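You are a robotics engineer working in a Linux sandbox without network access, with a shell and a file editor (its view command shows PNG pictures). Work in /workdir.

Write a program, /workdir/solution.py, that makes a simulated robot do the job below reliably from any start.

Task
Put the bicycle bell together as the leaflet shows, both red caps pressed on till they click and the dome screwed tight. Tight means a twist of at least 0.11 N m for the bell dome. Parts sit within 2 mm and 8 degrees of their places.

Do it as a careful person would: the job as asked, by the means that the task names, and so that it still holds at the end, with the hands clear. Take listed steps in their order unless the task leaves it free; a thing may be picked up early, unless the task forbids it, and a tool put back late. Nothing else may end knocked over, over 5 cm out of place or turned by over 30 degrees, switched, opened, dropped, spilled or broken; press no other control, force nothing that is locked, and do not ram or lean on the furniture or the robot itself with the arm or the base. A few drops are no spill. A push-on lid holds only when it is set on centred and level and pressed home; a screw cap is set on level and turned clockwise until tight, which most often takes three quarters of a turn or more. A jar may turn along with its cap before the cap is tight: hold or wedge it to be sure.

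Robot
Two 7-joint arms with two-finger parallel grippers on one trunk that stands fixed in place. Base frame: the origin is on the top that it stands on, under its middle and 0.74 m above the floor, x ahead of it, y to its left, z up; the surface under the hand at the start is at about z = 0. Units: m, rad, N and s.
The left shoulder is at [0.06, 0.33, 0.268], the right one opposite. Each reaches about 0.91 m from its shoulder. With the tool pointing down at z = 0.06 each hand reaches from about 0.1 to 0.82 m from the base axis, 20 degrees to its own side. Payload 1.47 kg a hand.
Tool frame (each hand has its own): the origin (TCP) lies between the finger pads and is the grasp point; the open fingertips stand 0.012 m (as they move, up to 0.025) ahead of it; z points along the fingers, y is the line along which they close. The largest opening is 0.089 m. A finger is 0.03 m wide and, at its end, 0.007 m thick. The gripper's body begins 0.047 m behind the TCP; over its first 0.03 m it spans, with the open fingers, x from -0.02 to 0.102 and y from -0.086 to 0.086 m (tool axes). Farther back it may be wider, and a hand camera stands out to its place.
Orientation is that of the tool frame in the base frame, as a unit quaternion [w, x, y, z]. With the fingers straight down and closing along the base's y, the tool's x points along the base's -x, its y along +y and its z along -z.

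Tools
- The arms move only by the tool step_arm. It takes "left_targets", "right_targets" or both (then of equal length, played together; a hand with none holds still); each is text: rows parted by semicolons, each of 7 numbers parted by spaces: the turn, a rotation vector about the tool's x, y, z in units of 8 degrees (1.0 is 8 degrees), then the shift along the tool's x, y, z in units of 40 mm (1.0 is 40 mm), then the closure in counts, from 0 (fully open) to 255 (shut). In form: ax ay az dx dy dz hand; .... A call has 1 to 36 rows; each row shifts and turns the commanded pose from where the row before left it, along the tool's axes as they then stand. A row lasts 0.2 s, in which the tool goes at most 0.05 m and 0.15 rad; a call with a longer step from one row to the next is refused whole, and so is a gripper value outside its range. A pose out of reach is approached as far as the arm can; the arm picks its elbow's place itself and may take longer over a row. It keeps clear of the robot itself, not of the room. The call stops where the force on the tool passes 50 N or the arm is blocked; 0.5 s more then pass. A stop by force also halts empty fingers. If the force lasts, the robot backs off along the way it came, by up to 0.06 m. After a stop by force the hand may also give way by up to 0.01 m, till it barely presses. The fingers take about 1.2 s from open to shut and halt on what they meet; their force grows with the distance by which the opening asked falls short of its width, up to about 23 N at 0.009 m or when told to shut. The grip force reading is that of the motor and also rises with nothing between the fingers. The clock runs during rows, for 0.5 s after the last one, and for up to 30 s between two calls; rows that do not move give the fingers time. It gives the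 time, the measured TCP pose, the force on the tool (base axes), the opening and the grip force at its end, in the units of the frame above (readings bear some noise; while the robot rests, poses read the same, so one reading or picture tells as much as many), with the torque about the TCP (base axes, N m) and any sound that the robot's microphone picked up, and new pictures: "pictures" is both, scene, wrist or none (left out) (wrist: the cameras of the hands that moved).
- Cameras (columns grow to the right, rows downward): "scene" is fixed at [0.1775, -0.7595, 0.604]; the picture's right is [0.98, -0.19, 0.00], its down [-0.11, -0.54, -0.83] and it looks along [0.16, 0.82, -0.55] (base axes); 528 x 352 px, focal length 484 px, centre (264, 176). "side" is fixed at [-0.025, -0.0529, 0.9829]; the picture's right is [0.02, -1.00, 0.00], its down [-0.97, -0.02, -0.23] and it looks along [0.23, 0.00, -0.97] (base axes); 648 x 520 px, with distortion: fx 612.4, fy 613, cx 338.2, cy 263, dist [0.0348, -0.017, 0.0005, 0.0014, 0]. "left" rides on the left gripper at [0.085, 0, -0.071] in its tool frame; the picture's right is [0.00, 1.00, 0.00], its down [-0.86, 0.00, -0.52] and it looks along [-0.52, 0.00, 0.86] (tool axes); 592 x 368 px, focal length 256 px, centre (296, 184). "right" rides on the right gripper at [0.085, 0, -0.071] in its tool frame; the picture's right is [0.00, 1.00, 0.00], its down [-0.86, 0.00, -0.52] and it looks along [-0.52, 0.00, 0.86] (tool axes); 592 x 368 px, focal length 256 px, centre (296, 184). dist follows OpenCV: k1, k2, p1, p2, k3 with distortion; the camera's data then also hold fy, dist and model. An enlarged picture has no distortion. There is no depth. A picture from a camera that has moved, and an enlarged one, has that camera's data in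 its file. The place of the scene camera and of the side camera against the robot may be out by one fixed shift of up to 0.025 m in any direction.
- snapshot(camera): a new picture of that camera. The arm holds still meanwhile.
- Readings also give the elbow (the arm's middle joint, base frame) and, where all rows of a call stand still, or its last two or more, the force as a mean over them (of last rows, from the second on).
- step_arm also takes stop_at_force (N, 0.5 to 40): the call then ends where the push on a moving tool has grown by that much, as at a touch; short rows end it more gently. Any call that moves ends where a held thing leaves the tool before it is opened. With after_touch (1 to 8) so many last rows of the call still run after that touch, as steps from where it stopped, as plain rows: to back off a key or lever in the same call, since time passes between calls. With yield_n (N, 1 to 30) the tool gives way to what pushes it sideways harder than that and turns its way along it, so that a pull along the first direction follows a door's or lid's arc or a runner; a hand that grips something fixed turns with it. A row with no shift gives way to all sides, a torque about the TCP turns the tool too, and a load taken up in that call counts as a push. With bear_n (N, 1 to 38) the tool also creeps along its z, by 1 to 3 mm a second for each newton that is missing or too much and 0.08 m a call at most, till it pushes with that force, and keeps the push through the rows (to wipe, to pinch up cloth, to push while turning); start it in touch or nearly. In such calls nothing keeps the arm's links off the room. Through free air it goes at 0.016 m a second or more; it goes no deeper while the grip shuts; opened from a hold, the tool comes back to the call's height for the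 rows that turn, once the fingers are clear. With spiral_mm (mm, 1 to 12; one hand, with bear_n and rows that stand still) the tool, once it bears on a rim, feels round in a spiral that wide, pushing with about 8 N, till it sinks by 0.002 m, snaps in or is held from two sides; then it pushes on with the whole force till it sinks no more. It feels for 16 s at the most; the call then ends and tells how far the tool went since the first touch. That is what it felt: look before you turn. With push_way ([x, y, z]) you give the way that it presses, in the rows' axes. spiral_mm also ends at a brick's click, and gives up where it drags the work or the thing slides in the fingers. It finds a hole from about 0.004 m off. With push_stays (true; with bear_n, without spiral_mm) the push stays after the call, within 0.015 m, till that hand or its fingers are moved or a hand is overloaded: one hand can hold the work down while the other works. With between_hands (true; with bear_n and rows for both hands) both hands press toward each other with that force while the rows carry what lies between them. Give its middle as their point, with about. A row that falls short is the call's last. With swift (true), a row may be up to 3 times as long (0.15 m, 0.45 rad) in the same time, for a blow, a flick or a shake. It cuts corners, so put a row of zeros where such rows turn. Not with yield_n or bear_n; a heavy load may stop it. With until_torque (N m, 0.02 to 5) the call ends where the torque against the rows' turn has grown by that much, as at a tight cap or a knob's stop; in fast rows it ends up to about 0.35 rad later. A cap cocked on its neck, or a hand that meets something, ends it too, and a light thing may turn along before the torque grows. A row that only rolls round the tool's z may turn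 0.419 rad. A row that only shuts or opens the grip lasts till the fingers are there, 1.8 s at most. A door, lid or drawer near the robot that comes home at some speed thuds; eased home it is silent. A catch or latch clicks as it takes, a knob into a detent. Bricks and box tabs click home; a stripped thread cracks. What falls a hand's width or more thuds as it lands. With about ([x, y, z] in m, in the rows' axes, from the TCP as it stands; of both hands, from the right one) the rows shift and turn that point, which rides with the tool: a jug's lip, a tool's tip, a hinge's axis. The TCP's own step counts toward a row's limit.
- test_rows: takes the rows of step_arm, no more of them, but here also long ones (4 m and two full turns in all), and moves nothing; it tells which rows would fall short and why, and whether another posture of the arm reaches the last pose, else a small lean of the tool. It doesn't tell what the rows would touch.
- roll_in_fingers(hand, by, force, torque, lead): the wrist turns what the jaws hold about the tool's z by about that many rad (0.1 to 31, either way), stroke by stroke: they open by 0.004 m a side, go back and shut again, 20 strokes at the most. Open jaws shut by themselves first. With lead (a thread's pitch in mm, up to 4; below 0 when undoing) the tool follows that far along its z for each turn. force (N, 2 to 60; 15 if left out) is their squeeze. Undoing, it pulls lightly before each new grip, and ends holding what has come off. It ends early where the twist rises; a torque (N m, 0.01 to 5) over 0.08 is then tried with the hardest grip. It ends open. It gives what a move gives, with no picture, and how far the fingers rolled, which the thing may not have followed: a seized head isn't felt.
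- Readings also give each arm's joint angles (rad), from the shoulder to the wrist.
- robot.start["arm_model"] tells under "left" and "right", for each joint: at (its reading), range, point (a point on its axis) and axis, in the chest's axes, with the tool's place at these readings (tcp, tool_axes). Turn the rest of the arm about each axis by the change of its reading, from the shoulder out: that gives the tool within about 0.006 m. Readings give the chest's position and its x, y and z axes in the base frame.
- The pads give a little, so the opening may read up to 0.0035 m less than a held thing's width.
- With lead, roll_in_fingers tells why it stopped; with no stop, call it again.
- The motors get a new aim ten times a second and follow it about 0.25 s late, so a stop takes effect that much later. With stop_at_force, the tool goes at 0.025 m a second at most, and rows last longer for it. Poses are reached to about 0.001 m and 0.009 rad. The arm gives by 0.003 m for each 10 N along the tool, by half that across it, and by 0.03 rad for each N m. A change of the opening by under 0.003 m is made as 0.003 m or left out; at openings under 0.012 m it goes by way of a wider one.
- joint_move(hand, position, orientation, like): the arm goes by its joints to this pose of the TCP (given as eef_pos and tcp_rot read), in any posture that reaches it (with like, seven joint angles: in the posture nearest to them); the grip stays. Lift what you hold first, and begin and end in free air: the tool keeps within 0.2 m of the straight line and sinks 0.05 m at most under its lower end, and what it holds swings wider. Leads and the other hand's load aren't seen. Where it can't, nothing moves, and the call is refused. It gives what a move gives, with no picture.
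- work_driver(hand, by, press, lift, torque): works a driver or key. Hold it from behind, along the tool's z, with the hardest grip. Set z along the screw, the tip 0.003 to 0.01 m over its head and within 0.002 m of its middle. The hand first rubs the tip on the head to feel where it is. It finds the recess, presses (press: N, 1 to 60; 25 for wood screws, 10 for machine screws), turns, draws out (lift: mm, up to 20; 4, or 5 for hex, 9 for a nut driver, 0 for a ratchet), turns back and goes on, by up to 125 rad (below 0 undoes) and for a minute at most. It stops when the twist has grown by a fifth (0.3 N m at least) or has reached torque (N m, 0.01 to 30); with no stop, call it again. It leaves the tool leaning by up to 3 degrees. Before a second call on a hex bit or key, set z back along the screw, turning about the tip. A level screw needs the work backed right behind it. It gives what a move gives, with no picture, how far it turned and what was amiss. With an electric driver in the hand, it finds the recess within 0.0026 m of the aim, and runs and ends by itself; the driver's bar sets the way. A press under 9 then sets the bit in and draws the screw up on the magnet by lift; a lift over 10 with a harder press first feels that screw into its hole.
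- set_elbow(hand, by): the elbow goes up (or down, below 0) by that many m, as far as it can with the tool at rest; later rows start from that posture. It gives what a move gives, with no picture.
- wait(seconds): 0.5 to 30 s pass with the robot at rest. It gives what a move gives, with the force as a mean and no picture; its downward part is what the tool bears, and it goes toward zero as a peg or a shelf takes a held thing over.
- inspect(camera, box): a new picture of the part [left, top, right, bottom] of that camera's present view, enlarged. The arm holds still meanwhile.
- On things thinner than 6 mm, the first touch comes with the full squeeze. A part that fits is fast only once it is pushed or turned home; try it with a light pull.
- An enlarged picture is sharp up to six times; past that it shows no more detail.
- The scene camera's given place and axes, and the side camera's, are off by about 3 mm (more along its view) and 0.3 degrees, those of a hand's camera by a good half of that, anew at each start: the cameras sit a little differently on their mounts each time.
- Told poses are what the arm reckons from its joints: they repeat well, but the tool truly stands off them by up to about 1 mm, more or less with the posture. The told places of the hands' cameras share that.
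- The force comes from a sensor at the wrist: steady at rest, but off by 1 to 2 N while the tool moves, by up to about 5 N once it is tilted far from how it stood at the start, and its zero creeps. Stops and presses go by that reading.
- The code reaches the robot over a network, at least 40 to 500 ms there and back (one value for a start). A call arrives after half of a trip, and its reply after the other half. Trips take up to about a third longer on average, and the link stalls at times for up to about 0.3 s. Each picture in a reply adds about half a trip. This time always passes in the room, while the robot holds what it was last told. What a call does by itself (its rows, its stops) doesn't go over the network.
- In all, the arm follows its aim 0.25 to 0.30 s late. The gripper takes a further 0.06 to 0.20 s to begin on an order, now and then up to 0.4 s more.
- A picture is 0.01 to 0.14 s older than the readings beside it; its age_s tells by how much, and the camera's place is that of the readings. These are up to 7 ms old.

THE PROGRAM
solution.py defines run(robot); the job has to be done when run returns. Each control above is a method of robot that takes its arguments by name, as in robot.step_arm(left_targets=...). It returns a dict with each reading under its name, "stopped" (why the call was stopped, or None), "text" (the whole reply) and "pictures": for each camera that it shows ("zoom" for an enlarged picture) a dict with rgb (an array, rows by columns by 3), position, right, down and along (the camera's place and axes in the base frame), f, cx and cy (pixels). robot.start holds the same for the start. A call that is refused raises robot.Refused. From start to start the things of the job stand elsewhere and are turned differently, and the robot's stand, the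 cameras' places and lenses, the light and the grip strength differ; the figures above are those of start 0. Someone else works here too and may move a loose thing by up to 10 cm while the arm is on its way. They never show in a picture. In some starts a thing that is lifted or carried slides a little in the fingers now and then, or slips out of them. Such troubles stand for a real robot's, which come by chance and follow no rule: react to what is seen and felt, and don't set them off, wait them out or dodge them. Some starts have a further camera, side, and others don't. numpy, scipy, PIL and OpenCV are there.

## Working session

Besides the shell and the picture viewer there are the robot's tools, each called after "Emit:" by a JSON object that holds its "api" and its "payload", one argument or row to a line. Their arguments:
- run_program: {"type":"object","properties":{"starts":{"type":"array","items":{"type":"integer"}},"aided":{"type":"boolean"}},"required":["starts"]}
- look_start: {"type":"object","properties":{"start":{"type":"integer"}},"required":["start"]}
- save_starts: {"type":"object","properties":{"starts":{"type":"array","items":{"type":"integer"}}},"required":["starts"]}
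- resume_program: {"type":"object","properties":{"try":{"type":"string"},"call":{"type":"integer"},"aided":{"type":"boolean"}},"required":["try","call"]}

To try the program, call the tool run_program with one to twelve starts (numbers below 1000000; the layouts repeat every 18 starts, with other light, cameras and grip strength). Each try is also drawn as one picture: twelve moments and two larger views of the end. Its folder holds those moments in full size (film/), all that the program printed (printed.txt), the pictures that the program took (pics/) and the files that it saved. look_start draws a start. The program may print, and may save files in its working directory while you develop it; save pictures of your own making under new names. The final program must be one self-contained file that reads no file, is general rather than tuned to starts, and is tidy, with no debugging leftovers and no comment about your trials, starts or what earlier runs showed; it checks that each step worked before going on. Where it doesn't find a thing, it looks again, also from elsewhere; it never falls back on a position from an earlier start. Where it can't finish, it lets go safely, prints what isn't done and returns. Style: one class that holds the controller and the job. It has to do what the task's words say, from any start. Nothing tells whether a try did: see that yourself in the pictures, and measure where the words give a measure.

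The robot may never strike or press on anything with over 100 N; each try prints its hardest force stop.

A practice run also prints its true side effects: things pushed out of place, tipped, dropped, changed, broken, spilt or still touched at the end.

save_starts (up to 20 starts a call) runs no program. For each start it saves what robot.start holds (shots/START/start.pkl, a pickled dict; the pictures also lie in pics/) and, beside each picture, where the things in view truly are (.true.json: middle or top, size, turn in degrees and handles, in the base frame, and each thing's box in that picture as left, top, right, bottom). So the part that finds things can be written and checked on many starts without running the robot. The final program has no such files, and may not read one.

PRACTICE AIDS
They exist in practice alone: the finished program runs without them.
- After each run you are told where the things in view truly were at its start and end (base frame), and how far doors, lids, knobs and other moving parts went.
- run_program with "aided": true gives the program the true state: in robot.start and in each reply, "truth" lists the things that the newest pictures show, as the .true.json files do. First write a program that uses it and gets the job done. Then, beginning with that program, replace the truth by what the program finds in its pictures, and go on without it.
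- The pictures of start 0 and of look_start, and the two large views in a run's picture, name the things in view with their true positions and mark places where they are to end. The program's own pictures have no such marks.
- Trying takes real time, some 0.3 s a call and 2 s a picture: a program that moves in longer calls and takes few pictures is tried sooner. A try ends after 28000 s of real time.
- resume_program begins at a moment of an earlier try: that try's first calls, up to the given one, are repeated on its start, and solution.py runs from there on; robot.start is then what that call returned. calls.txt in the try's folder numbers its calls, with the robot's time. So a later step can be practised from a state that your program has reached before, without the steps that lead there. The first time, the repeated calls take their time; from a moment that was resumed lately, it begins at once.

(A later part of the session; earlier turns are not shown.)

Emit:
{"api": "run_program", "payload": {
  "starts": [0,1,4,5,6,7,9,10,13,15]
}}

```text
start 0: the program ran to its end; ended at 382 s after 291 calls; force stops 1, the hardest at 51 N; side effects: none; picture: runs/018_start0/film.png
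truly, at the start (base frame, m): thumb lever middle [0.3, 0.122, 0.027], turned -97.0 degrees; white gear middle [0.239, 0.132, 0.025], turned -97.0 degrees; yellow striker rotor middle [0.192, 0.138, 0.029], turned -97.0 degrees; brass striker ring middle [0.2, -0.179, 0.024], turned -95.0 degrees; brass striker ring middle [0.195, -0.231, 0.024], turned -95.0 degrees; red peg cap middle [0.154, -0.175, 0.024], turned -95.0 degrees; red peg cap middle [0.149, -0.227, 0.024], turned -95.0 degrees; bell dome middle [0.102, -0.016, 0.015], turned 172.0 degrees; rusty sprocket middle [0.293, -0.372, 0.026], turned -90.0 degrees; bell leaflet middle [0.499, -0.132, 0.133], turned -88.0 degrees; black sprocket middle [0.217, -0.336, 0.026], turned -90.0 degrees; red knurled ring middle [0.293, -0.452, 0.026], turned -90.0 degrees; gold sprocket middle [0.217, -0.412, 0.026], turned -90.0 degrees; sprocket board middle [0.255, -0.412, 0.014], turned -90.0 degrees; dome board middle [0.214, -0.207, 0.013], turned -95.0 degrees; gear board middle [0.251, 0.13, 0.014], turned -97.0 degrees
truly, at the end (base frame, m): thumb lever middle [0.212, -0.064, 0.08], turned -92.0 degrees; white gear middle [0.237, -0.078, 0.082], turned 148.0 degrees; yellow striker rotor middle [0.235, -0.06, 0.092], turned -88.0 degrees; brass striker ring middle [0.234, -0.044, 0.095], turned -2.0 degrees; brass striker ring middle [0.236, -0.075, 0.096], turned -156.0 degrees; red peg cap middle [0.234, -0.044, 0.1], turned -32.0 degrees; red peg cap middle [0.236, -0.075, 0.102], turned 112.0 degrees; bell dome middle [0.102, -0.016, 0.015], turned 172.0 degrees; dome board middle [0.21, -0.207, 0.013], turned -96.0 degrees; gear board middle [0.251, 0.13, 0.014], turned -97.0 degrees; bell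 leaflet middle [0.499, -0.132, 0.133], turned -88.0 degrees; black sprocket middle [0.217, -0.336, 0.026], turned -90.0 degrees; rusty sprocket middle [0.293, -0.372, 0.026], turned -90.0 degrees; gold sprocket middle [0.217, -0.412, 0.026], turned -90.0 degrees; sprocket board middle [0.255, -0.412, 0.014], turned -90.0 degrees; red knurled ring middle [0.293, -0.452, 0.026], turned -90.0 degrees
not held ring 0.0 0.024096385542168676
RuntimeError: there is no room to grip the dome

start 1: the program ran to its end; ended at 510 s after 345 calls; force stops 0; side effects: none; picture: runs/018_start1/film.png
truly, at the start (base frame, m): thumb lever middle [0.272, 0.14, 0.027], turned -72.0 degrees; white gear middle [0.212, 0.123, 0.025], turned -72.0 degrees; yellow striker rotor middle [0.167, 0.109, 0.029], turned -72.0 degrees; brass striker ring middle [0.219, -0.181, 0.024], turned -99.0 degrees; brass striker ring middle [0.211, -0.232, 0.024], turned -99.0 degrees; red peg cap middle [0.174, -0.174, 0.024], turned -99.0 degrees; red peg cap middle [0.165, -0.225, 0.024], turned -99.0 degrees; bell dome middle [0.13, -0.027, 0.015], turned 137.0 degrees; bell leaflet middle [0.533, 0.045, 0.133], turned -99.0 degrees; gear board middle [0.224, 0.127, 0.014], turned -72.0 degrees; rusty sprocket middle [0.293, -0.372, 0.026], turned -90.0 degrees; dome board middle [0.231, -0.209, 0.013], turned -99.0 degrees; black sprocket middle [0.217, -0.336, 0.026], turned -90.0 degrees; gold sprocket middle [0.217, -0.412, 0.026], turned -90.0 degrees; red knurled ring middle [0.293, -0.452, 0.026], turned -90.0 degrees; sprocket board middle [0.255, -0.412, 0.014], turned -90.0 degrees
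truly, at the end (base frame, m): thumb lever middle [0.212, -0.064, 0.079], turned -88.0 degrees; white gear middle [0.235, -0.074, 0.077], turned 175.0 degrees; yellow striker rotor middle [0.235, -0.06, 0.084], turned -89.0 degrees; brass striker ring middle [0.234, -0.044, 0.087], turned -7.0 degrees; brass striker ring middle [0.235, -0.075, 0.087], turned 171.0 degrees; red peg cap middle [0.235, -0.076, 0.093], turned -11.0 degrees; red peg cap middle [0.235, -0.045, 0.093], turned 20.0 degrees; bell dome middle [0.235, -0.06, 0.094], turned 138.0 degrees
not there dome

start 4: the program ran to its end; ended at 389 s after 330 calls; force stops 0; side effects: none; picture: runs/018_start4/film.png
truly, at the start (base frame, m): thumb lever middle [0.237, 0.082, 0.027], turned -94.0 degrees; white gear middle [0.176, 0.089, 0.025], turned -94.0 degrees; yellow striker rotor middle [0.128, 0.092, 0.029], turned -94.0 degrees; brass striker ring middle [0.163, -0.169, 0.024], turned -92.0 degrees; brass striker ring middle [0.161, -0.221, 0.024], turned -92.0 degrees; red peg cap middle [0.117, -0.168, 0.024], turned -92.0 degrees; red peg cap middle [0.115, -0.22, 0.024], turned -92.0 degrees; bell dome middle [0.254, -0.249, 0.022], turned -96.0 degrees; bell leaflet middle [0.506, 0.015, 0.133], turned -92.0 degrees; cassette leaflet middle [0.504, -0.62, 0.133], turned -90.0 degrees; rusty sprocket middle [0.293, -0.372, 0.026], turned -90.0 degrees; red knurled ring middle [0.293, -0.452, 0.026], turned -90.0 degrees; sprocket board middle [0.255, -0.412, 0.014], turned -90.0 degrees; gold sprocket middle [0.217, -0.412, 0.026], turned -90.0 degrees; black sprocket middle [0.217, -0.336, 0.026], turned -90.0 degrees; gear board middle [0.188, 0.088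, 0.014], turned -94.0 degrees
truly, at the end (base frame, m): thumb lever middle [0.212, -0.064, 0.079], turned -90.0 degrees; white gear middle [0.235, -0.074, 0.077], turned 177.0 degrees; yellow striker rotor middle [0.235, -0.06, 0.084], turned -90.0 degrees; brass striker ring middle [0.235, -0.044, 0.087], turned -33.0 degrees; brass striker ring middle [0.235, -0.075, 0.087], turned -152.0 degrees; red peg cap middle [0.235, -0.045, 0.093], turned -31.0 degrees; red peg cap middle [0.115, -0.22, 0.024], turned -92.0 degrees; bell dome middle [0.254, -0.249, 0.022], turned -96.0 degrees; dome board middle [0.178, -0.196, 0.013], turned -92.0 degrees; black sprocket middle [0.217, -0.336, 0.026], turned -90.0 degrees; gold sprocket middle [0.217, -0.412, 0.026], turned -90.0 degrees; rusty sprocket middle [0.293, -0.372, 0.026], turned -90.0 degrees; sprocket board middle [0.255, -0.412, 0.014], turned -90.0 degrees; new silver sprocket middle [0.217, -0.488, 0.026], turned -90.0 degrees; red knurled ring middle [0.293, -0.452, 0.026], turned -90.0 degrees; gear board middle [0.188, 0.088, 0.014], turned -94.0 degrees
RuntimeError: the cap could not be picked up

start 5: the program ran to its end; ended at 532 s after 317 calls; force stops 0; side effects: none; picture: runs/018_start5/film.png
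truly, at the start (base frame, m): thumb lever middle [0.245, 0.079, 0.027], turned -101.0 degrees; white gear middle [0.185, 0.094, 0.025], turned -101.0 degrees; yellow striker rotor middle [0.138, 0.103, 0.029], turned -101.0 degrees; brass striker ring middle [0.224, -0.182, 0.024], turned -92.0 degrees; brass striker ring middle [0.223, -0.234, 0.024], turned -92.0 degrees; red peg cap middle [0.178, -0.181, 0.024], turned -92.0 degrees; red peg cap middle [0.177, -0.233, 0.024], turned -92.0 degrees; bell dome middle [0.35, 0.013, 0.015], turned -156.0 degrees; bell leaflet middle [0.536, -0.158, 0.133], turned -90.0 degrees; rusty sprocket middle [0.293, -0.372, 0.026], turned -90.0 degrees; black sprocket middle [0.217, -0.336, 0.026], turned -90.0 degrees; dome board middle [0.239, -0.209, 0.013], turned -92.0 degrees; red knurled ring middle [0.293, -0.452, 0.026], turned -90.0 degrees; gold sprocket middle [0.217, -0.412, 0.026], turned -90.0 degrees; sprocket board middle [0.255, -0.412, 0.014], turned -90.0 degrees; gear board middle [0.197, 0.091, 0.014], turned -101.0 degrees
truly, at the end (base frame, m): thumb lever middle [0.212, -0.063, 0.079], turned -101.0 degrees; white gear middle [0.235, -0.074, 0.077], turned -180.0 degrees; yellow striker rotor middle [0.235, -0.06, 0.084], turned -28.0 degrees; brass striker ring middle [0.222, -0.053, 0.087], turned 34.0 degrees; brass striker ring middle [0.249, -0.068, 0.087], turned -126.0 degrees; red peg cap middle [0.234, -0.074, 0.085], turned -4.0 degrees; red peg cap middle [0.221, -0.052, 0.094], turned 55.0 degrees; bell dome middle [0.235, -0.06, 0.094], turned -93.0 degrees
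not there dome

start 6: the program ran to its end; ended at 404 s after 305 calls; force stops 0; side effects: none; picture: runs/018_start6/film.png
truly, at the start (base frame, m): thumb lever middle [0.22, 0.178, 0.027], turned -67.0 degrees; white gear middle [0.162, 0.155, 0.025], turned -67.0 degrees; yellow striker rotor middle [0.118, 0.136, 0.029], turned -67.0 degrees; brass striker ring middle [0.212, -0.09, 0.024], turned -95.0 degrees; brass striker ring middle [0.207, -0.141, 0.024], turned -95.0 degrees; red peg cap middle [0.166, -0.085, 0.024], turned -95.0 degrees; red peg cap middle [0.162, -0.137, 0.024], turned -95.0 degrees; bell dome middle [0.327, 0.011, 0.015], turned 28.0 degrees; bell leaflet middle [0.515, -0.049, 0.133], turned -83.0 degrees; rusty sprocket middle [0.293, -0.272, 0.026], turned -90.0 degrees; dome board middle [0.226, -0.117, 0.013], turned -95.0 degrees; black sprocket middle [0.217, -0.236, 0.026], turned -90.0 degrees; red knurled ring middle [0.293, -0.352, 0.026], turned -90.0 degrees; gold sprocket middle [0.217, -0.312, 0.026], turned -90.0 degrees; sprocket board middle [0.255, -0.312, 0.014], turned -90.0 degrees; gear board middle [0.173, 0.16, 0.014], turned -67.0 degrees
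truly, at the end (base frame, m): thumb lever middle [0.212, 0.036, 0.079], turned -88.0 degrees; white gear middle [0.235, 0.026, 0.077], turned -180.0 degrees; yellow striker rotor middle [0.235, 0.04, 0.084], turned -87.0 degrees; brass striker ring middle [0.236, 0.026, 0.087], turned -154.0 degrees; red peg cap middle [0.236, 0.025, 0.093], turned -124.0 degrees; red peg cap middle [0.234, 0.056, 0.093], turned -1.0 degrees; bell dome middle [0.235, 0.04, 0.095], turned 117.0 degrees

start 7: the program ran to its end; ended at 76 s after 71 calls; force stops 0; side effects: bell gear is still touched; picture: runs/018_start7/film.png
truly, at the start (base frame, m): thumb lever middle [0.291, 0.131, 0.027], turned -69.0 degrees; white gear middle [0.233, 0.111, 0.025], turned -69.0 degrees; yellow striker rotor middle [0.188, 0.094, 0.029], turned -69.0 degrees; brass striker ring middle [0.248, -0.193, 0.024], turned -93.0 degrees; brass striker ring middle [0.246, -0.245, 0.024], turned -93.0 degrees; red peg cap middle [0.202, -0.191, 0.024], turned -93.0 degrees; red peg cap middle [0.2, -0.243, 0.024], turned -93.0 degrees; bell dome middle [0.081, -0.164, 0.015], turned -27.0 degrees; bell leaflet middle [0.515, 0.009, 0.133], turned -101.0 degrees; cassette leaflet middle [0.504, -0.62, 0.133], turned -90.0 degrees; rusty sprocket middle [0.293, -0.372, 0.026], turned -90.0 degrees; gear board middle [0.244, 0.116, 0.014], turned -69.0 degrees; sprocket board middle [0.255, -0.412, 0.014], turned -90.0 degrees; gold sprocket middle [0.217, -0.412, 0.026], turned -90.0 degrees; black sprocket middle [0.217, -0.336, 0.026], turned -90.0 degrees; dome board middle [0.263, -0.22, 0.013], turned -93.0 degrees
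truly, at the end (base frame, m): thumb lever middle [0.212, -0.064, 0.08], turned -93.0 degrees; white gear middle [0.235, -0.073, 0.108], turned 156.0 degrees; yellow striker rotor middle [0.188, 0.094, 0.029], turned -69.0 degrees; brass striker ring middle [0.248, -0.193, 0.024], turned -93.0 degrees; brass striker ring middle [0.246, -0.245, 0.024], turned -93.0 degrees; red peg cap middle [0.202, -0.191, 0.024], turned -93.0 degrees; red peg cap middle [0.2, -0.243, 0.024], turned -93.0 degrees; bell dome middle [0.081, -0.164, 0.015], turned -27.0 degrees; dome board middle [0.263, -0.22, 0.013], turned -93.0 degrees; gear board middle [0.244, 0.116, 0.014], turned -69.0 degrees; black sprocket middle [0.217, -0.336, 0.026], turned -90.0 degrees; bell leaflet middle [0.515, 0.009, 0.133], turned -101.0 degrees; rusty sprocket middle [0.293, -0.372, 0.026], turned -90.0 degrees; gold sprocket middle [0.217, -0.412, 0.026], turned -90.0 degrees; sprocket board middle [0.255, -0.412, 0.014], turned -90.0 degrees; red knurled ring middle [0.293, -0.452, 0.026], turned -90.0 degrees
RuntimeError: lost gear 0.3287671232876712 18.3

start 9: the program ran to its end; ended at 314 s after 284 calls; force stops 0; side effects: none; picture: runs/018_start9/film.png
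truly, at the start (base frame, m): thumb lever middle [0.267, 0.194, 0.027], turned -108.0 degrees; white gear middle [0.21, 0.214, 0.025], turned -108.0 degrees; yellow striker rotor middle [0.164, 0.229, 0.029], turned -108.0 degrees; brass striker ring middle [0.224, -0.082, 0.024], turned -86.0 degrees; brass striker ring middle [0.228, -0.134, 0.024], turned -86.0 degrees; red peg cap middle [0.179, -0.085, 0.024], turned -86.0 degrees; red peg cap middle [0.182, -0.137, 0.024], turned -86.0 degrees; bell dome middle [0.308, 0.013, 0.015], turned -158.0 degrees; bell leaflet middle [0.51, 0.048, 0.133], turned -79.0 degrees; gear board middle [0.221, 0.211, 0.014], turned -108.0 degrees; dome board middle [0.242, -0.106, 0.013], turned -86.0 degrees; rusty sprocket middle [0.293, -0.272, 0.026], turned -90.0 degrees; black sprocket middle [0.217, -0.236, 0.026], turned -90.0 degrees
truly, at the end (base frame, m): thumb lever middle [0.212, 0.036, 0.079], turned -91.0 degrees; white gear middle [0.235, 0.026, 0.077], turned 179.0 degrees; yellow striker rotor middle [0.235, 0.04, 0.084], turned -89.0 degrees; brass striker ring middle [0.235, 0.025, 0.087], turned -146.0 degrees; brass striker ring middle [0.235, 0.056, 0.087], turned 5.0 degrees; red peg cap middle [0.235, 0.025, 0.093], turned -116.0 degrees; red peg cap middle [0.235, 0.056, 0.093], turned 6.0 degrees; bell dome middle [0.308, 0.013, 0.015], turned -158.0 degrees; dome board middle [0.242, -0.106, 0.013], turned -86.0 degrees; gear board middle [0.218, 0.211, 0.014], turned -108.0 degrees; bell leaflet middle [0.51, 0.048, 0.133], turned -79.0 degrees; black sprocket middle [0.217, -0.236, 0.026], turned -90.0 degrees; rusty sprocket middle [0.293, -0.272, 0.026], turned -90.0 degrees; gold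 sprocket middle [0.217, -0.312, 0.026], turned -90.0 degrees; sprocket board middle [0.255, -0.312, 0.014], turned -90.0 degrees; red knurled ring middle [0.293, -0.352, 0.026], turned -90.0 degrees
not held gear 0.0 0.08461538461538462
RuntimeError: there is no room to grip the dome

start 10: the program ran to its end; ended at 59 s after 49 calls; force stops 0; side effects: bell lever is still touched; picture: runs/018_start10/film.png
truly, at the start (base frame, m): thumb lever middle [0.25, 0.61, 0.027], turned -78.0 degrees; white gear middle [0.19, 0.599, 0.025], turned -78.0 degrees; yellow striker rotor middle [0.143, 0.59, 0.029], turned -78.0 degrees; brass striker ring middle [0.28, 0.309, 0.024], turned -84.0 degrees; brass striker ring middle [0.286, 0.258, 0.024], turned -84.0 degrees; red peg cap middle [0.235, 0.304, 0.024], turned -84.0 degrees; red peg cap middle [0.24, 0.253, 0.024], turned -84.0 degrees; bell dome middle [0.358, 0.358, 0.021], turned -138.0 degrees; bell leaflet middle [0.545, 0.425, 0.133], turned -83.0 degrees; red knurled ring middle [0.293, 0.048, 0.026], turned -90.0 degrees; rusty sprocket middle [0.293, 0.128, 0.026], turned -90.0 degrees; cassette leaflet middle [0.504, -0.12, 0.133], turned -90.0 degrees; gold sprocket middle [0.217, 0.088, 0.026], turned -90.0 degrees; sprocket board middle [0.255, 0.088, 0.014], turned -90.0 degrees; black sprocket middle [0.217, 0.164, 0.026], turned -90.0 degrees; dome board middle [0.299, 0.285, 0.013], turned -84.0 degrees
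truly, at the end (base frame, m): thumb lever middle [0.25, 0.611, 0.247], turned -78.0 degrees; white gear middle [0.19, 0.6, 0.025], turned -78.0 degrees; yellow striker rotor middle [0.143, 0.59, 0.029], turned -78.0 degrees; brass striker ring middle [0.28, 0.309, 0.024], turned -84.0 degrees; brass striker ring middle [0.286, 0.258, 0.024], turned -84.0 degrees; red peg cap middle [0.235, 0.304, 0.024], turned -84.0 degrees; red peg cap middle [0.24, 0.253, 0.024], turned -84.0 degrees; bell dome middle [0.358, 0.358, 0.021], turned -138.0 degrees; gear board middle [0.201, 0.602, 0.014], turned -78.0 degrees; bell leaflet middle [0.545, 0.425, 0.133], turned -83.0 degrees; dome board middle [0.299, 0.285, 0.013], turned -84.0 degrees
TypeError: 'NoneType' object is not iterable

start 13: the program ran to its end; ended at 92 s after 79 calls; force stops 0; side effects: bell gear is still touched; picture: runs/018_start13/film.png
truly, at the start (base frame, m): thumb lever middle [0.293, 0.657, 0.027], turned -71.0 degrees; white gear middle [0.234, 0.639, 0.025], turned -71.0 degrees; yellow striker rotor middle [0.188, 0.624, 0.029], turned -71.0 degrees; brass striker ring middle [0.27, 0.359, 0.024], turned -84.0 degrees; brass striker ring middle [0.276, 0.307, 0.024], turned -84.0 degrees; red peg cap middle [0.224, 0.354, 0.024], turned -84.0 degrees; red peg cap middle [0.23, 0.302, 0.024], turned -84.0 degrees; bell dome middle [0.13, 0.455, 0.015], turned -179.0 degrees; cassette leaflet middle [0.504, -0.07, 0.133], turned -90.0 degrees; red knurled ring middle [0.293, 0.098, 0.026], turned -90.0 degrees; rusty sprocket middle [0.293, 0.178, 0.026], turned -90.0 degrees; new silver sprocket middle [0.217, 0.062, 0.026], turned -90.0 degrees;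 sprocket board middle [0.255, 0.138, 0.014], turned -90.0 degrees; gold sprocket middle [0.217, 0.138, 0.026], turned -90.0 degrees; black sprocket middle [0.217, 0.214, 0.026], turned -90.0 degrees; gear board middle [0.245, 0.643, 0.014], turned -71.0 degrees
truly, at the end (base frame, m): thumb lever middle [0.213, 0.486, 0.079], turned -81.0 degrees; white gear middle [0.235, 0.476, 0.109], turned -134.0 degrees; yellow striker rotor middle [0.188, 0.624, 0.029], turned -71.0 degrees; brass striker ring middle [0.27, 0.359, 0.024], turned -84.0 degrees; brass striker ring middle [0.276, 0.307, 0.024], turned -84.0 degrees; red peg cap middle [0.224, 0.354, 0.024], turned -84.0 degrees; red peg cap middle [0.23, 0.302, 0.024], turned -84.0 degrees; bell dome middle [0.13, 0.455, 0.015], turned -179.0 degrees; dome board middle [0.289, 0.335, 0.013], turned -84.0 degrees; gear board middle [0.245, 0.643, 0.014], turned -71.0 degrees; black sprocket middle [0.217, 0.214, 0.026], turned -90.0 degrees; bell leaflet middle [0.534, 0.539, 0.133], turned -100.0 degrees; rusty sprocket middle [0.293, 0.178, 0.026], turned -90.0 degrees; gold sprocket middle [0.217, 0.138, 0.026], turned -90.0 degrees; sprocket board middle [0.255, 0.138, 0.014], turned -90.0 degrees; red knurled ring middle [0.293, 0.098, 0.026], turned -90.0 degrees
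RuntimeError: lost gear 0.28368794326241137 17.7

start 15: the program ran to its end; ended at 403 s after 304 calls; force stops 0; side effects: none; picture: runs/018_start15/film.png
truly, at the start (base frame, m): thumb lever middle [0.284, 0.18, 0.027], turned -84.0 degrees; white gear middle [0.222, 0.177, 0.025], turned -84.0 degrees; yellow striker rotor middle [0.175, 0.172, 0.029], turned -84.0 degrees; brass striker ring middle [0.287, -0.102, 0.024], turned -91.0 degrees; brass striker ring middle [0.286, -0.154, 0.024], turned -91.0 degrees; red peg cap middle [0.241, -0.101, 0.024], turned -91.0 degrees; red peg cap middle [0.24, -0.153, 0.024], turned -91.0 degrees; bell dome middle [0.39, -0.021, 0.015], turned 170.0 degrees; bell leaflet middle [0.548, 0.017, 0.133], turned -92.0 degrees; dome board middle [0.302, -0.129, 0.013], turned -91.0 degrees; rusty sprocket middle [0.293, -0.272, 0.026], turned -90.0 degrees; gear board middle [0.234, 0.178, 0.014], turned -84.0 degrees; black sprocket middle [0.217, -0.236, 0.026], turned -90.0 degrees; red knurled ring middle [0.293, -0.352, 0.026], turned -90.0 degrees; gold sprocket middle [0.217, -0.312, 0.026], turned -90.0 degrees; sprocket board middle [0.255, -0.312, 0.014], turned -90.0 degrees
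truly, at the end (base frame, m): thumb lever middle [0.212, 0.036, 0.079], turned -89.0 degrees; white gear middle [0.235, 0.026, 0.077], turned -165.0 degrees; yellow striker rotor middle [0.235, 0.04, 0.084], turned -90.0 degrees; brass striker ring middle [0.235, 0.056, 0.087], turned -29.0 degrees; brass striker ring middle [0.235, 0.025, 0.087], turned -125.0 degrees; red peg cap middle [0.235, 0.055, 0.093], turned -116.0 degrees; red peg cap middle [0.235, 0.024, 0.093], turned -120.0 degrees; bell dome middle [0.235, 0.04, 0.096], turned -114.0 degrees
```

```bash
cd /workdir; grep -h "SEATED" runs/018_start{0,1,4,5,6,9,15}/trace.txt | sort -s -k2,2 | cut -c8-; echo; awk '/== pick gear/{c=1} /== pick rotor/{c=0} c' runs/018_start0/trace.txt | cut -c1-230; grep -B8 -A12 "50 N\|passed\|overload" runs/018_start0/trace.txt | cut -c1-330 | head -60
```

```text
cap [0.92 3.01 4.14] [-0.5 -0.1  0. ] 0.83
cap [0.44 0.44 0.01] [-0.5  0.7  0. ] 0.52
cap [-0.39 -0.44  0.86] [-0.1  0.2  0. ] 0.94
cap [ 0.47 -0.05 -0.43] [0.2 0.4 0. ] 0.93
cap [ 0.01 -0.45  0.38] [ 0.1  0.4 -0. ] 0.95
cap [ 1.34 -2.91 -1.81] [-0.2 -0.7 -0. ] 0.26
cap [-0.72 -3.27 -2.55] [-2.4  2.  -0. ] 0.59
cap [-0.17  0.27  0.73] [-0.4  0.7 -0. ] 0.92
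cap [0.51 0.38 0.04] [-0.6  0.3 -0. ] 0.93
cap [-0.24 -0.23  0.52] [ 0.2  1.  -0. ] 0.91
cap [ 0.18  0.07 -0.23] [-0.3 -0.5 -0. ] 0.95
cap [ 0.2  -0.43  0.03] [ 0.4 -0.6  0. ] 0.95
cap [-0.14 -0.04 -0.37] [0.3 0.2 0. ] 0.93
dome [-0.42  0.03  0.95] [ 0.  -0.3  0. ] 0.81
dome [-0.11  0.    0.9 ] [ 0.6 -0.5  0. ] 0.61
dome [-0.37 -0.79  3.09] [ 0.7 -0.8  0. ] 0.7
dome [-0.41  0.26  3.31] [ 1.1 -0.2  0. ] 0.71
gear [ 3.18 -0.62  0.08] [ 0.9 -0.   1.1] 0.32
gear [0.06 1.32 1.07] [-0.7  0.1 -4.8] 0.59
gear [0.08 0.75 0.92] [-0.2 -0.1 -2.9] 0.76
gear [-0.08 -0.72  0.55] [ 0.3 -0.1 -0.1] 0.79
gear [-0.1   0.59  0.34] [-0.  -0.1  0.3] 0.77
gear [0.31 0.41 0.38] [ 0.3  0.  -2.7] 0.87
gear [0.13 1.47 0.77] [ 0.  -0.1 -3.7] 0.76
lever [-0.24 -0.18  0.51] [ 1.7 -2.9 -2.9] 0.72
lever [-0.55 -0.01  0.93] [-0.9 -2.7  2.6] 0.55
lever [-0.62 -0.17  0.73] [ 1.6 -3.1 -1.1] 0.74
lever [-0.23  0.36  0.94] [ 0.3 -2.  -1.4] 0.58
lever [-0.64 -0.26  0.26] [ 1.3 -2.2  0.5] 0.72
lever [-0.67 -0.64  1.11] [-0.8  1.1 -0.6] 0.69
lever [-0.44  0.19  0.94] [ 1.4 -2.  -0.9] 0.63
ring [-0.71  2.78  3.71] [-0.5  0.3 -0. ] 0.61
ring [ 0.69 -3.01  4.28] [-0.4 -0.   0. ] 0.53
ring [-0.25  0.48 -0.16] [-1.3 -0.1  0. ] 0.92
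ring [ 0.12  0.4  -0.39] [ 0.5 -0.2  0. ] 0.98
ring [ 0.06  0.5  -0.34] [-2.   0.4 -0. ] 0.9
ring [-0.37 -0.23  0.33] [ 0.1 -0.3  0. ] 0.93
ring [-0.68  0.84 -0.34] [-2.4 -0.3 -0. ] 0.86
ring [ 0.12  0.06 -1.08] [0.8 0.  0. ] 0.98
ring [ 0.78  0.15 -0.34] [ 0.  -0.4  0. ] 0.93
ring [ 0.47  0.01 -0.73] [-0.   0.3  0. ] 0.96
ring [ 0.21  0.74 -0.1 ] [-1.2 -0.1  0. ] 0.93
ring [ 0.13 -0.14 -0.74] [ 0.4 -0.1  0. ] 0.93
ring [ 0.27  0.55 -0.99] [-2.7  0.5 -0. ] 0.96
ring [-0.13 -0.45 -0.36] [ 1.2  0.1 -0. ] 0.9
rotor [-0.28 -3.64  1.92] [-1.3  1.1  0.6] 0.55
rotor [-0.21  0.19  0.13] [0.4 0.2 0.2] 0.83
rotor [-0.12 -0.39  0.68] [ 0.2  0.  -0.1] 0.86
rotor [ 0.04 -0.09  0.32] [ 0.   0.1 -1.6] 0.85
rotor [0.21 0.59 0.25] [ 0.3 -0.3  1. ] 0.87
rotor [-0.39  0.13  0.08] [ 0.2 -0.1  0. ] 0.85
rotor [-0.1  -0.05  0.49] [-0.1 -0.  -0.1] 0.85

== pick gear
67 move r [196.2 -59.8 190. ] 80 err [0.4 0.1 0.1] F [ 0.2  0.1 -0.4] Tz -0.01 w 15.8  
70 swing r [319.1 122.5 190. ] 173 err [ 0.4  0.6 -0.1] F [ 0.1 -0.1 -0.5] Tz 0.01 w 15.8 [  56   12    5  109   -1   59 -112]  
71 move r [319.1 122.5 147.5] 173 err [-0.4  0.6  0.4] F [-0.1  0.3 -0.3] Tz 0.00 w 28.1  
72 move r [249.6 131.  147.7] 173 err [ 0.  -0.2 -0.1] F [-0.2  0.  -1. ] Tz 0.00 w 28.1  
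74 move r [249.4 130.9  88.7] 173 err [-0.4  0.1  0.2] F [-0.3 -0.1 -0.1] Tz 0.00 w 28.1  
   cross_sight gear v[26, 27] at [238.29 131.81  29.11] yaw 11.2 tilt 0.2 q 0.77 d [-1.53  0.1  -2.61  0.04  0.03  0.14]
75 move r [247.7 130.7  70.1] 173 err [0.1 0.2 0.2] F [-0.1  0.1 -0.3] Tz 0.01 w 28.1  
77 move r [247.7 130.7  50.1] 173 err [ 0.  -0.1  0.6] F [-0.4  0.2 -0.1] Tz 0.01 w 28.1  
79 move r [247.7 130.7  50.1] 173 err [0.  0.  0.7] F [-0.1  0.3  0. ] Tz 0.01 w 18.4  
   fit gear v[28] at [237.77 132.04  29.54] yaw 83.2 tilt 0.2 q 0.65 d [-0.01  0.75 -0.04 -0.01  0.14  0.  ]
81 move r [247.7 130.7  70.1] 173 err [-0.2 -0.1  0.5] F [0.  0.2 0.1] Tz -0.01 w 18.4  
   fit gear v[29] at [238.13 132.01  49.05] yaw 83.1 tilt 0.2 q 0.66 d [-0.    0.66 -0.12  0.19  0.07 -0.01]
== place gear [  10.06   -0.     20.45 -127.2  -127.35   -0.11]
83 move r [247.7 130.7 190. ] 173 err [-0.2  0.   0.6] F [0.1 0.7 0.2] Tz 0.00 w 18.4  
85 swing r [ 234.8 -154.   196.1] 90 err [-0.1  0.   0.5] F [ 0.  -0.3  0.3] Tz 0.00 w 18.4 [ 45 -45   0 159   0  66 -45]  
86 move r [ 234.8 -154.   196.1] 90 err [0.  0.1 0.4] F [ 0.4  0.  -0.1] Tz 0.00 w 18.4  
88 move r [234.7 -84.  196.1] 90 err [-0.9  0.1 -0.3] F [0.2 0.1 0.1] Tz 0.00 w 18.4  
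90 move r [234.6 -84.1 132.7] 90 err [-0.9  0.1 -0.8] F [ 0.1 -0.3  0. ] Tz 0.00 w 18.4  
   cross_sight stand v[30, 31] at [234.44 -59.91  71.92] yaw 0.3 tilt 0.2 q 0.88 d [-0.02  0.13  0.76 -0.03 -0.01  0.33]
   fit gear v[32] at [234.8  -74.82 113.2 ] yaw 0.0 tilt 0.1 q 0.75 d [-0.    0.56  0.64  0.19 -0.15  0.05]
92 move r [234.6 -84.5 112.8] 90 err [-0.7  0.3 -0.3] F [0.2 0.2 0. ] Tz 0.01 w 18.4  
94 move r [234.6 -84.5 101.2] 90 err [-0.1  0.7 -9.9] F [ 0.6 -0.4 -0.3] Tz 0.00 w 18.4 [ 48 -22   7 160   4  43 -39] FAIL  stopped in row 6 (right hand): the force on the tool changed by as much as was asked; the commanded pose n
   fit gear v[33] at [234.75 -74.37  91.7 ] yaw 0.5 tilt 0.3 q 0.67 d [-0.   -0.06  0.01  0.17  0.13 -0.01]
   fit gear v[34] at [234.86 -74.46  91.79] yaw 0.5 tilt 0.3 q 0.71 d [ 0.   -0.02  0.06  0.11  0.14 -0.03]
96 move r [235.3 -84.6 111.1] 90 err [-0.2  0.1  0. ] F [0.  0.  0.1] Tz 0.00 w 28.4  
98 move r [234.6 -84.5 132.8] 90 err [ 0.6 -1.   0.6] F [0.4 0.1 0.2] Tz 0.00 w 28.4  
   sight gear v[35] at [237.72 -74.5   81.52] yaw 1.4 tilt 0.8 q 0.32 d [ 3.18 -0.62  0.08  0.9  -0.04  1.1 ]
SEATED gear [ 3.18 -0.62  0.08] [ 0.9 -0.   1.1] 0.32
364 move r [234.6 -81.4 118.6] -92 err [-0.7 -1.  -4.9] F [  0.2   1.6 -14.8] Tz 0.04 w 9.7  
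366 move r [233.9 -81.4 117.1] -92 err [-1.3 -1.5 -5.5] F [  1.1   0.5 -14.5] Tz 0.04 w 9.7  
368 move r [233.3 -81.5 115.6] -92 err [-1.3 -2.2 -6.8] F [  0.8  -0.4 -18.9] Tz 0.04 w 9.7  
370 move r [232.6 -81.6 114.1] -92 err [-1.4 -2.9 -8.1] F [  1.3  -0.1 -21.8] Tz 0.04 w 9.7  
371 move r [232.  -81.8 112.6] -92 err [-1.7 -3.5 -9.5] F [  2.9  -0.4 -27.6] Tz 0.03 w 9.7  
373 move r [231.3 -82.2 111.1] -92 err [ -2.1  -4.1 -10.9] F [  1.7   0.1 -30.1] Tz 0.04 w 9.7  
375 move r [230.6 -82.4 109.6] -92 err [ -2.4  -4.7 -12.4] F [  2.5  -1.4 -33. ] Tz 0.04 w 9.7 [ -54  -23   95  131 -149  -50  -67] FAIL 
377 move r [234.9 -80.5 120.5] -92 err [-0.3 -0.5 -1.4] F [  1.9  -3.  -38.2] Tz 0.02 w 9.7  
378 move r [234.5 -81.5 115.9] -92 err [-1.  -0.8 -6.3] F [ 1.4  0.8 -4. ] Tz 0.03 w 9.7 [ -54  -23   95  131 -149  -50  -67] FAIL  stops so far: 1, the hardest at 51 N stopped in row 5 (right hand): the force on the tool passed its limit at 51 N (the readings are from after the stop); the commanded pose is now the measured one
   fit cap v[92] at [235.41 -74.17 102.91] yaw -1.6 tilt 5.0 q 0.38 d [-0.08  0.11  0.16 -5.05 -0.6   0.02]
380 move r [235.3 -80.5 122.2] -92 err [-0.1 -0.1  0.4] F [-0.3 -0.1 -0.2] Tz 0.03 w 18.0   stops so far: 1, the hardest at 51 N
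381 move r [234.  -81.7 141.9] -92 err [-0.4  0.3  0.4] F [-0.4 -0.3 -0.4] Tz 0.01 w 18.0   stops so far: 1, the hardest at 51 N
   sight cap v[93] at [235.15 -75.04  96.46] yaw 0.2 tilt 0.9 q 0.52 d [ 0.44  0.44  0.01 -0.51  0.68  0.  ]
SEATED cap [0.44 0.44 0.01] [-0.5  0.7  0. ] 0.52
== pick dome
Traceback (most recent call last):
  File "solution.py", line 959, in run
    Dbg(robot).run()
    ~~~~~~~~~~~~~~^^
  File "solution.py", line 912, in run
    self.place(name, seat, self.pick(name, seat))
```

```bash
cd /workdir; grep -B14 -A22 "w 0.0  *$" runs/018_start9/trace.txt | awk '/== pick gear/{c=1} /== place gear/{c=0} c' | cut -c1-200; echo; awk '/== pick ring/{c=1} /== pick cap/{c=0} c' runs/018_start0/trace.txt | grep -B16 -A6 "fit ring.*q 0.0" | cut -c1-200 | head -40
```

```text
== pick gear
57 move l [197.7  42.5 190. ] -100 err [-0.3 -0.1 -0.1] F [ 0.   0.  -0.3] Tz 0.00 w 16.0  
60 swing l [287.4 188.5 190. ] 162 err [-0.1 -0.2  0.1] F [-0.3 -0.1  0.2] Tz -0.01 w 16.0 [ -53  -28   66  133 -151  -62  -23]  
61 move l [287.4 188.5 146.3] 162 err [ 0.1  0.  -0. ] F [-0.4  0.2  0.2] Tz 0.00 w 27.9  
64 move l [220.7 209.9 146.5] 162 err [-11.5  -0.1   0.7] F [-0.3  0.4 -0.4] Tz 0.00 w 27.9  left hand out of reach, approached as far as the arm can: row 3 (row 3: the arm would meet the robot's body
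65 move l [220.6 210.1  87.5] 162 err [-11.5   0.3   0.1] F [ 0.1 -0.3  0.2] Tz 0.00 w 27.9  
   cross_sight gear v[31, 32] at [209.69 214.54  29.  ] yaw 0.2 tilt 0.2 q 0.76 d [-1.82  1.33 -1.48  0.03  0.03 -0.01]
66 move l [218.7 211.6  70. ] 162 err [-11.9   0.2   0.5] F [-0.2 -0.4 -0.1] Tz 0.00 w 27.9  
68 move l [218.7 211.6  50. ] 162 err [-11.4  -0.3   0.4] F [-0.5  0.2  0. ] Tz 0.00 w 27.9  
70 move l [218.7 211.6  50. ] 162 err [-11.6  -0.3   0.3] F [-0.9  0.1 -0.2] Tz 0.01 w 0.0  
   fit gear v[33] at [209.47 214.52  28.74] yaw 72.3 tilt 0.7 q 0.13 d [-0.17  0.34 -0.18  0.16  0.66  0.06]
71 move l [218.7 211.6  70. ] 162 err [-11.5  -0.3  12.7] F [-0.2  0.1  0.1] Tz -0.01 w 0.0 [ -43   -6   74  152 -169  -30    4] FAIL  stopped in row 3 (left hand): the held thing left the tool; the c
   fit gear v[34] at [209.29 214.15  36.26] yaw 72.0 tilt 2.2 q 0.08 d [-0.29  0.43 -0.06 -1.55 -1.55 -0.25]
73 move l [218.7 211.6  50. ] 162 err [-5.5  0.5 -3.3] F [-0.   0.6 -0.8] Tz -0.01 w 0.0 [ -45   -8   75  153 -164  -30   -3] FAIL  stopped in row 5 (left hand): the force on the tool changed by as mu
74 move l [224.1 210.4  53.3] 162 err [ 0.1 -0.1  0.1] F [-0.4  0.1 -0.1] Tz 0.00 w 27.9  
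75 move l [223.9 210.4  93.3] 162 err [-0.2 -0.6 -0.1] F [-0.2 -0.   0.1] Tz -0.01 w 27.9  
77 move l [223.9 210.4  93.3] 162 err [-0.2 -0.5  0. ] F [-0.4  0.3  0. ] Tz -0.02 w 0.0  
79 move l [223.9 210.4 190. ] 162 err [-0.2  0.  -0.6] F [-0.4  0.1 -0.3] Tz -0.01 w 0.0  
80 move l [223.9 210.4 270. ] 162 err [-0.3 -0.5 -1. ] F [-0.1  0.1  0.1] Tz 0.00 w 0.0  
85 move l [340.  -79.5 320. ] 0 err [ 0.   0.4 -0.1] F [-0.2 -0.1  0.1] Tz 0.01 w 0.0  
85 swing l [340.  -79.5 320. ] 0 err [ 0.   0.4 -0.1] F [-0.2 -0.1  0.1] Tz 0.01 w 0.0 [-19 -10  74 107  -1  69  56]  
   sight gear v[37] at [207.86 213.74  30.57] yaw 2.4 tilt 0.2 q 0.96 d [ 4.36 -7.71  1.07  0.16  0.08  2.45]
91 move l [284.6 192.1 190. ] 164 err [-0.5 -0.3  0.8] F [-0.5  0.1  0.4] Tz 0.00 w 0.0  
91 swing l [284.6 192.1 190. ] 164 err [-0.5 -0.3  0.8] F [-0.5  0.1  0.4] Tz 0.00 w 0.0 [ -55  -31   66  134 -148  -64  -24]  
92 move l [284.6 192.1 146.4] 164 err [ 0.3 -0.5  0.7] F [ 0.1 -0.1  0.1] Tz 0.01 w 27.9  
94 move l [217.2 210.9 146.6] 164 err [-9.9 -0.4  0.7] F [-0.1  0.3 -0.1] Tz -0.01 w 27.9  left hand out of reach, approached as far as the arm can: row 3 (row 3: the arm would meet the robot's body; 
96 move l [217.1 211.   87.6] 164 err [-10.4   0.    0.2] F [-0.3  0.3 -0. ] Tz -0.01 w 27.9  
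   cross_sight gear v[38, 39] at [205.9  215.18  29.42] yaw 2.3 tilt 0.2 q 0.76 d [-1.9   1.52 -1.17 -0.    0.01 -0.1 ]
97 move l [215.1 212.6  70.4] 164 err [-10.7  -0.1   0.2] F [-0.2 -0.   0.1] Tz 0.00 w 27.9  
99 move l [215.1 212.6  50.4] 164 err [-9.7 -0.2  0.3] F [-0.  -0.1 -0.2] Tz 0.00 w 27.9  
100 move l [215.1 212.6  50.4] 164 err [-9.6 -0.2  0.4] F [-0.1 -0.1 -0.2] Tz 0.00 w 16.3  
   fit gear v[40] at [206.06 214.93  29.35] yaw 74.0 tilt 0.6 q 0.74 d [-0.37  0.12 -0.09  0.07 -0.48 -0.24]
102 move l [215.1 212.6  70.4] 164 err [-9.3 -0.2 -0.6] F [ 0.1 -0.   0.1] Tz -0.01 w 16.3  
   fit gear v[41] at [205.67 215.03  50.48] yaw 74.1 tilt 0.6 q 0.71 d [-0.37  0.13 -0.08  0.01 -0.51 -0.21]

   sight ring v[55] at [234.03 -41.58  93.19] yaw 1.0 tilt 0.5 q 0.61 d [-0.71  2.78  3.71 -0.51  0.26 -0.  ]
SEATED ring [-0.71  2.78  3.71] [-0.5  0.3 -0. ] 0.61
== pick ring
189 move r [234.7 -36.8 190. ] -89 err [0.3 0.8 0. ] F [-0.2  0.2  0.3] Tz -0.01 w 21.6  
191 move r [234.7 -36.8 270. ] -89 err [-0.1  1.  -0.2] F [-0.6  0.4  0.1] Tz 0.00 w 21.6  
194 move r [ 270.8 -232.5  190. ] 180 err [0.7 0.4 1. ] F [ 0.1  0.2 -0.1] Tz 0.01 w 21.6  
194 swing r [ 270.8 -232.5  190. ] 180 err [0.7 0.4 1. ] F [ 0.1  0.2 -0.1] Tz 0.01 w 21.6 [ -38  -24   49  139 -159  -59   -3]  
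195 move r [ 270.8 -232.5  144.9] 180 err [ 0.1  0.6 -0.2] F [-0.1  0.4 -0.1] Tz 0.00 w 21.6  
198 move r [ 200.8 -232.5  145. ] 180 err [-10.2   0.2   0.3] F [0. 0. 0.] Tz 0.01 w 21.6  right hand out of reach, approached as far as the arm can: row 3 (row 3: the arm would meet the robot's body;
199 move r [ 200.8 -232.7   80.7] 180 err [-10.4   0.2   0.1] F [ 0.1 -0.1 -0.4] Tz 0.01 w 21.6  
   cross_sight ring v[56, 57] at [ 195.1  -230.93   24.75] yaw -0.0 tilt 0.2 q 0.94 d [ 1.39  1.94  0.04  0.01 -0.02  0.  ]
201 move r [ 202.1 -230.9   64.7] 180 err [-9.9  0.5  0.7] F [-0.1 -0.1  0.2] Tz 0.01 w 21.6  
203 move r [ 202.1 -230.9   44.7] 180 err [-10.1   0.2   0.2] F [-0.4  0.6 -0.3] Tz 0.01 w 21.6  
205 move r [ 202.1 -230.9   44.7] 180 err [-10.3   0.3   0.4] F [-0.7  0.6 -0.3] Tz 0.01 w 0.0  
   fit ring v[58] at [ 195.55 -231.15   24.9 ] yaw 90.1 tilt 2.0 q 0.22 d [-0.01 -0.29  0.08 -1.89  0.53  0.  ]
207 move r [ 202.1 -230.9   64.7] 180 err [-9.8  0.8  0.3] F [-0.2  0.1  0.3] Tz 0.01 w 0.0  
   fit ring v[59] at [ 194.9  -230.56   44.82] yaw 90.1 tilt 0.4 q 0.02 d [ 0.09 -0.07  0.03 -0.02  0.3  -0.  ]
210 move r [ 202.1 -230.9   44.7] 180 err [-10.    0.5   0.3] F [-0.3 -0.1 -0. ] Tz 0.01 w 0.0  
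211 move r [ 202.1 -230.9   44.7] 180 err [-10.    0.5   0.2] F [-0.4  0.2  0. ] Tz 0.01 w 22.0  
213 move r [ 202.1 -230.9   84.7] 180 err [-9.9  0.4  0.1] F [0.2 0.7 0.1] Tz 0.00 w 22.0  
214 move r [ 202.1 -230.9  190. ] 180 err [-9.6  0.4  0.4] F [ 0.1  0.5 -0.1] Tz 0.00 w 22.0  
216 move r [ 202.1 -230.9  270. ] 180 err [-10.3   0.    0.1] F [-0.2  0.6 -0.3] Tz 0.00 w 22.0  
222 move r [ 300. -370.  520.] 0 err [-0.5  0.1  0.1] F [ 0.4 -0.6  0.2] Tz 0.01 w 22.0  
```

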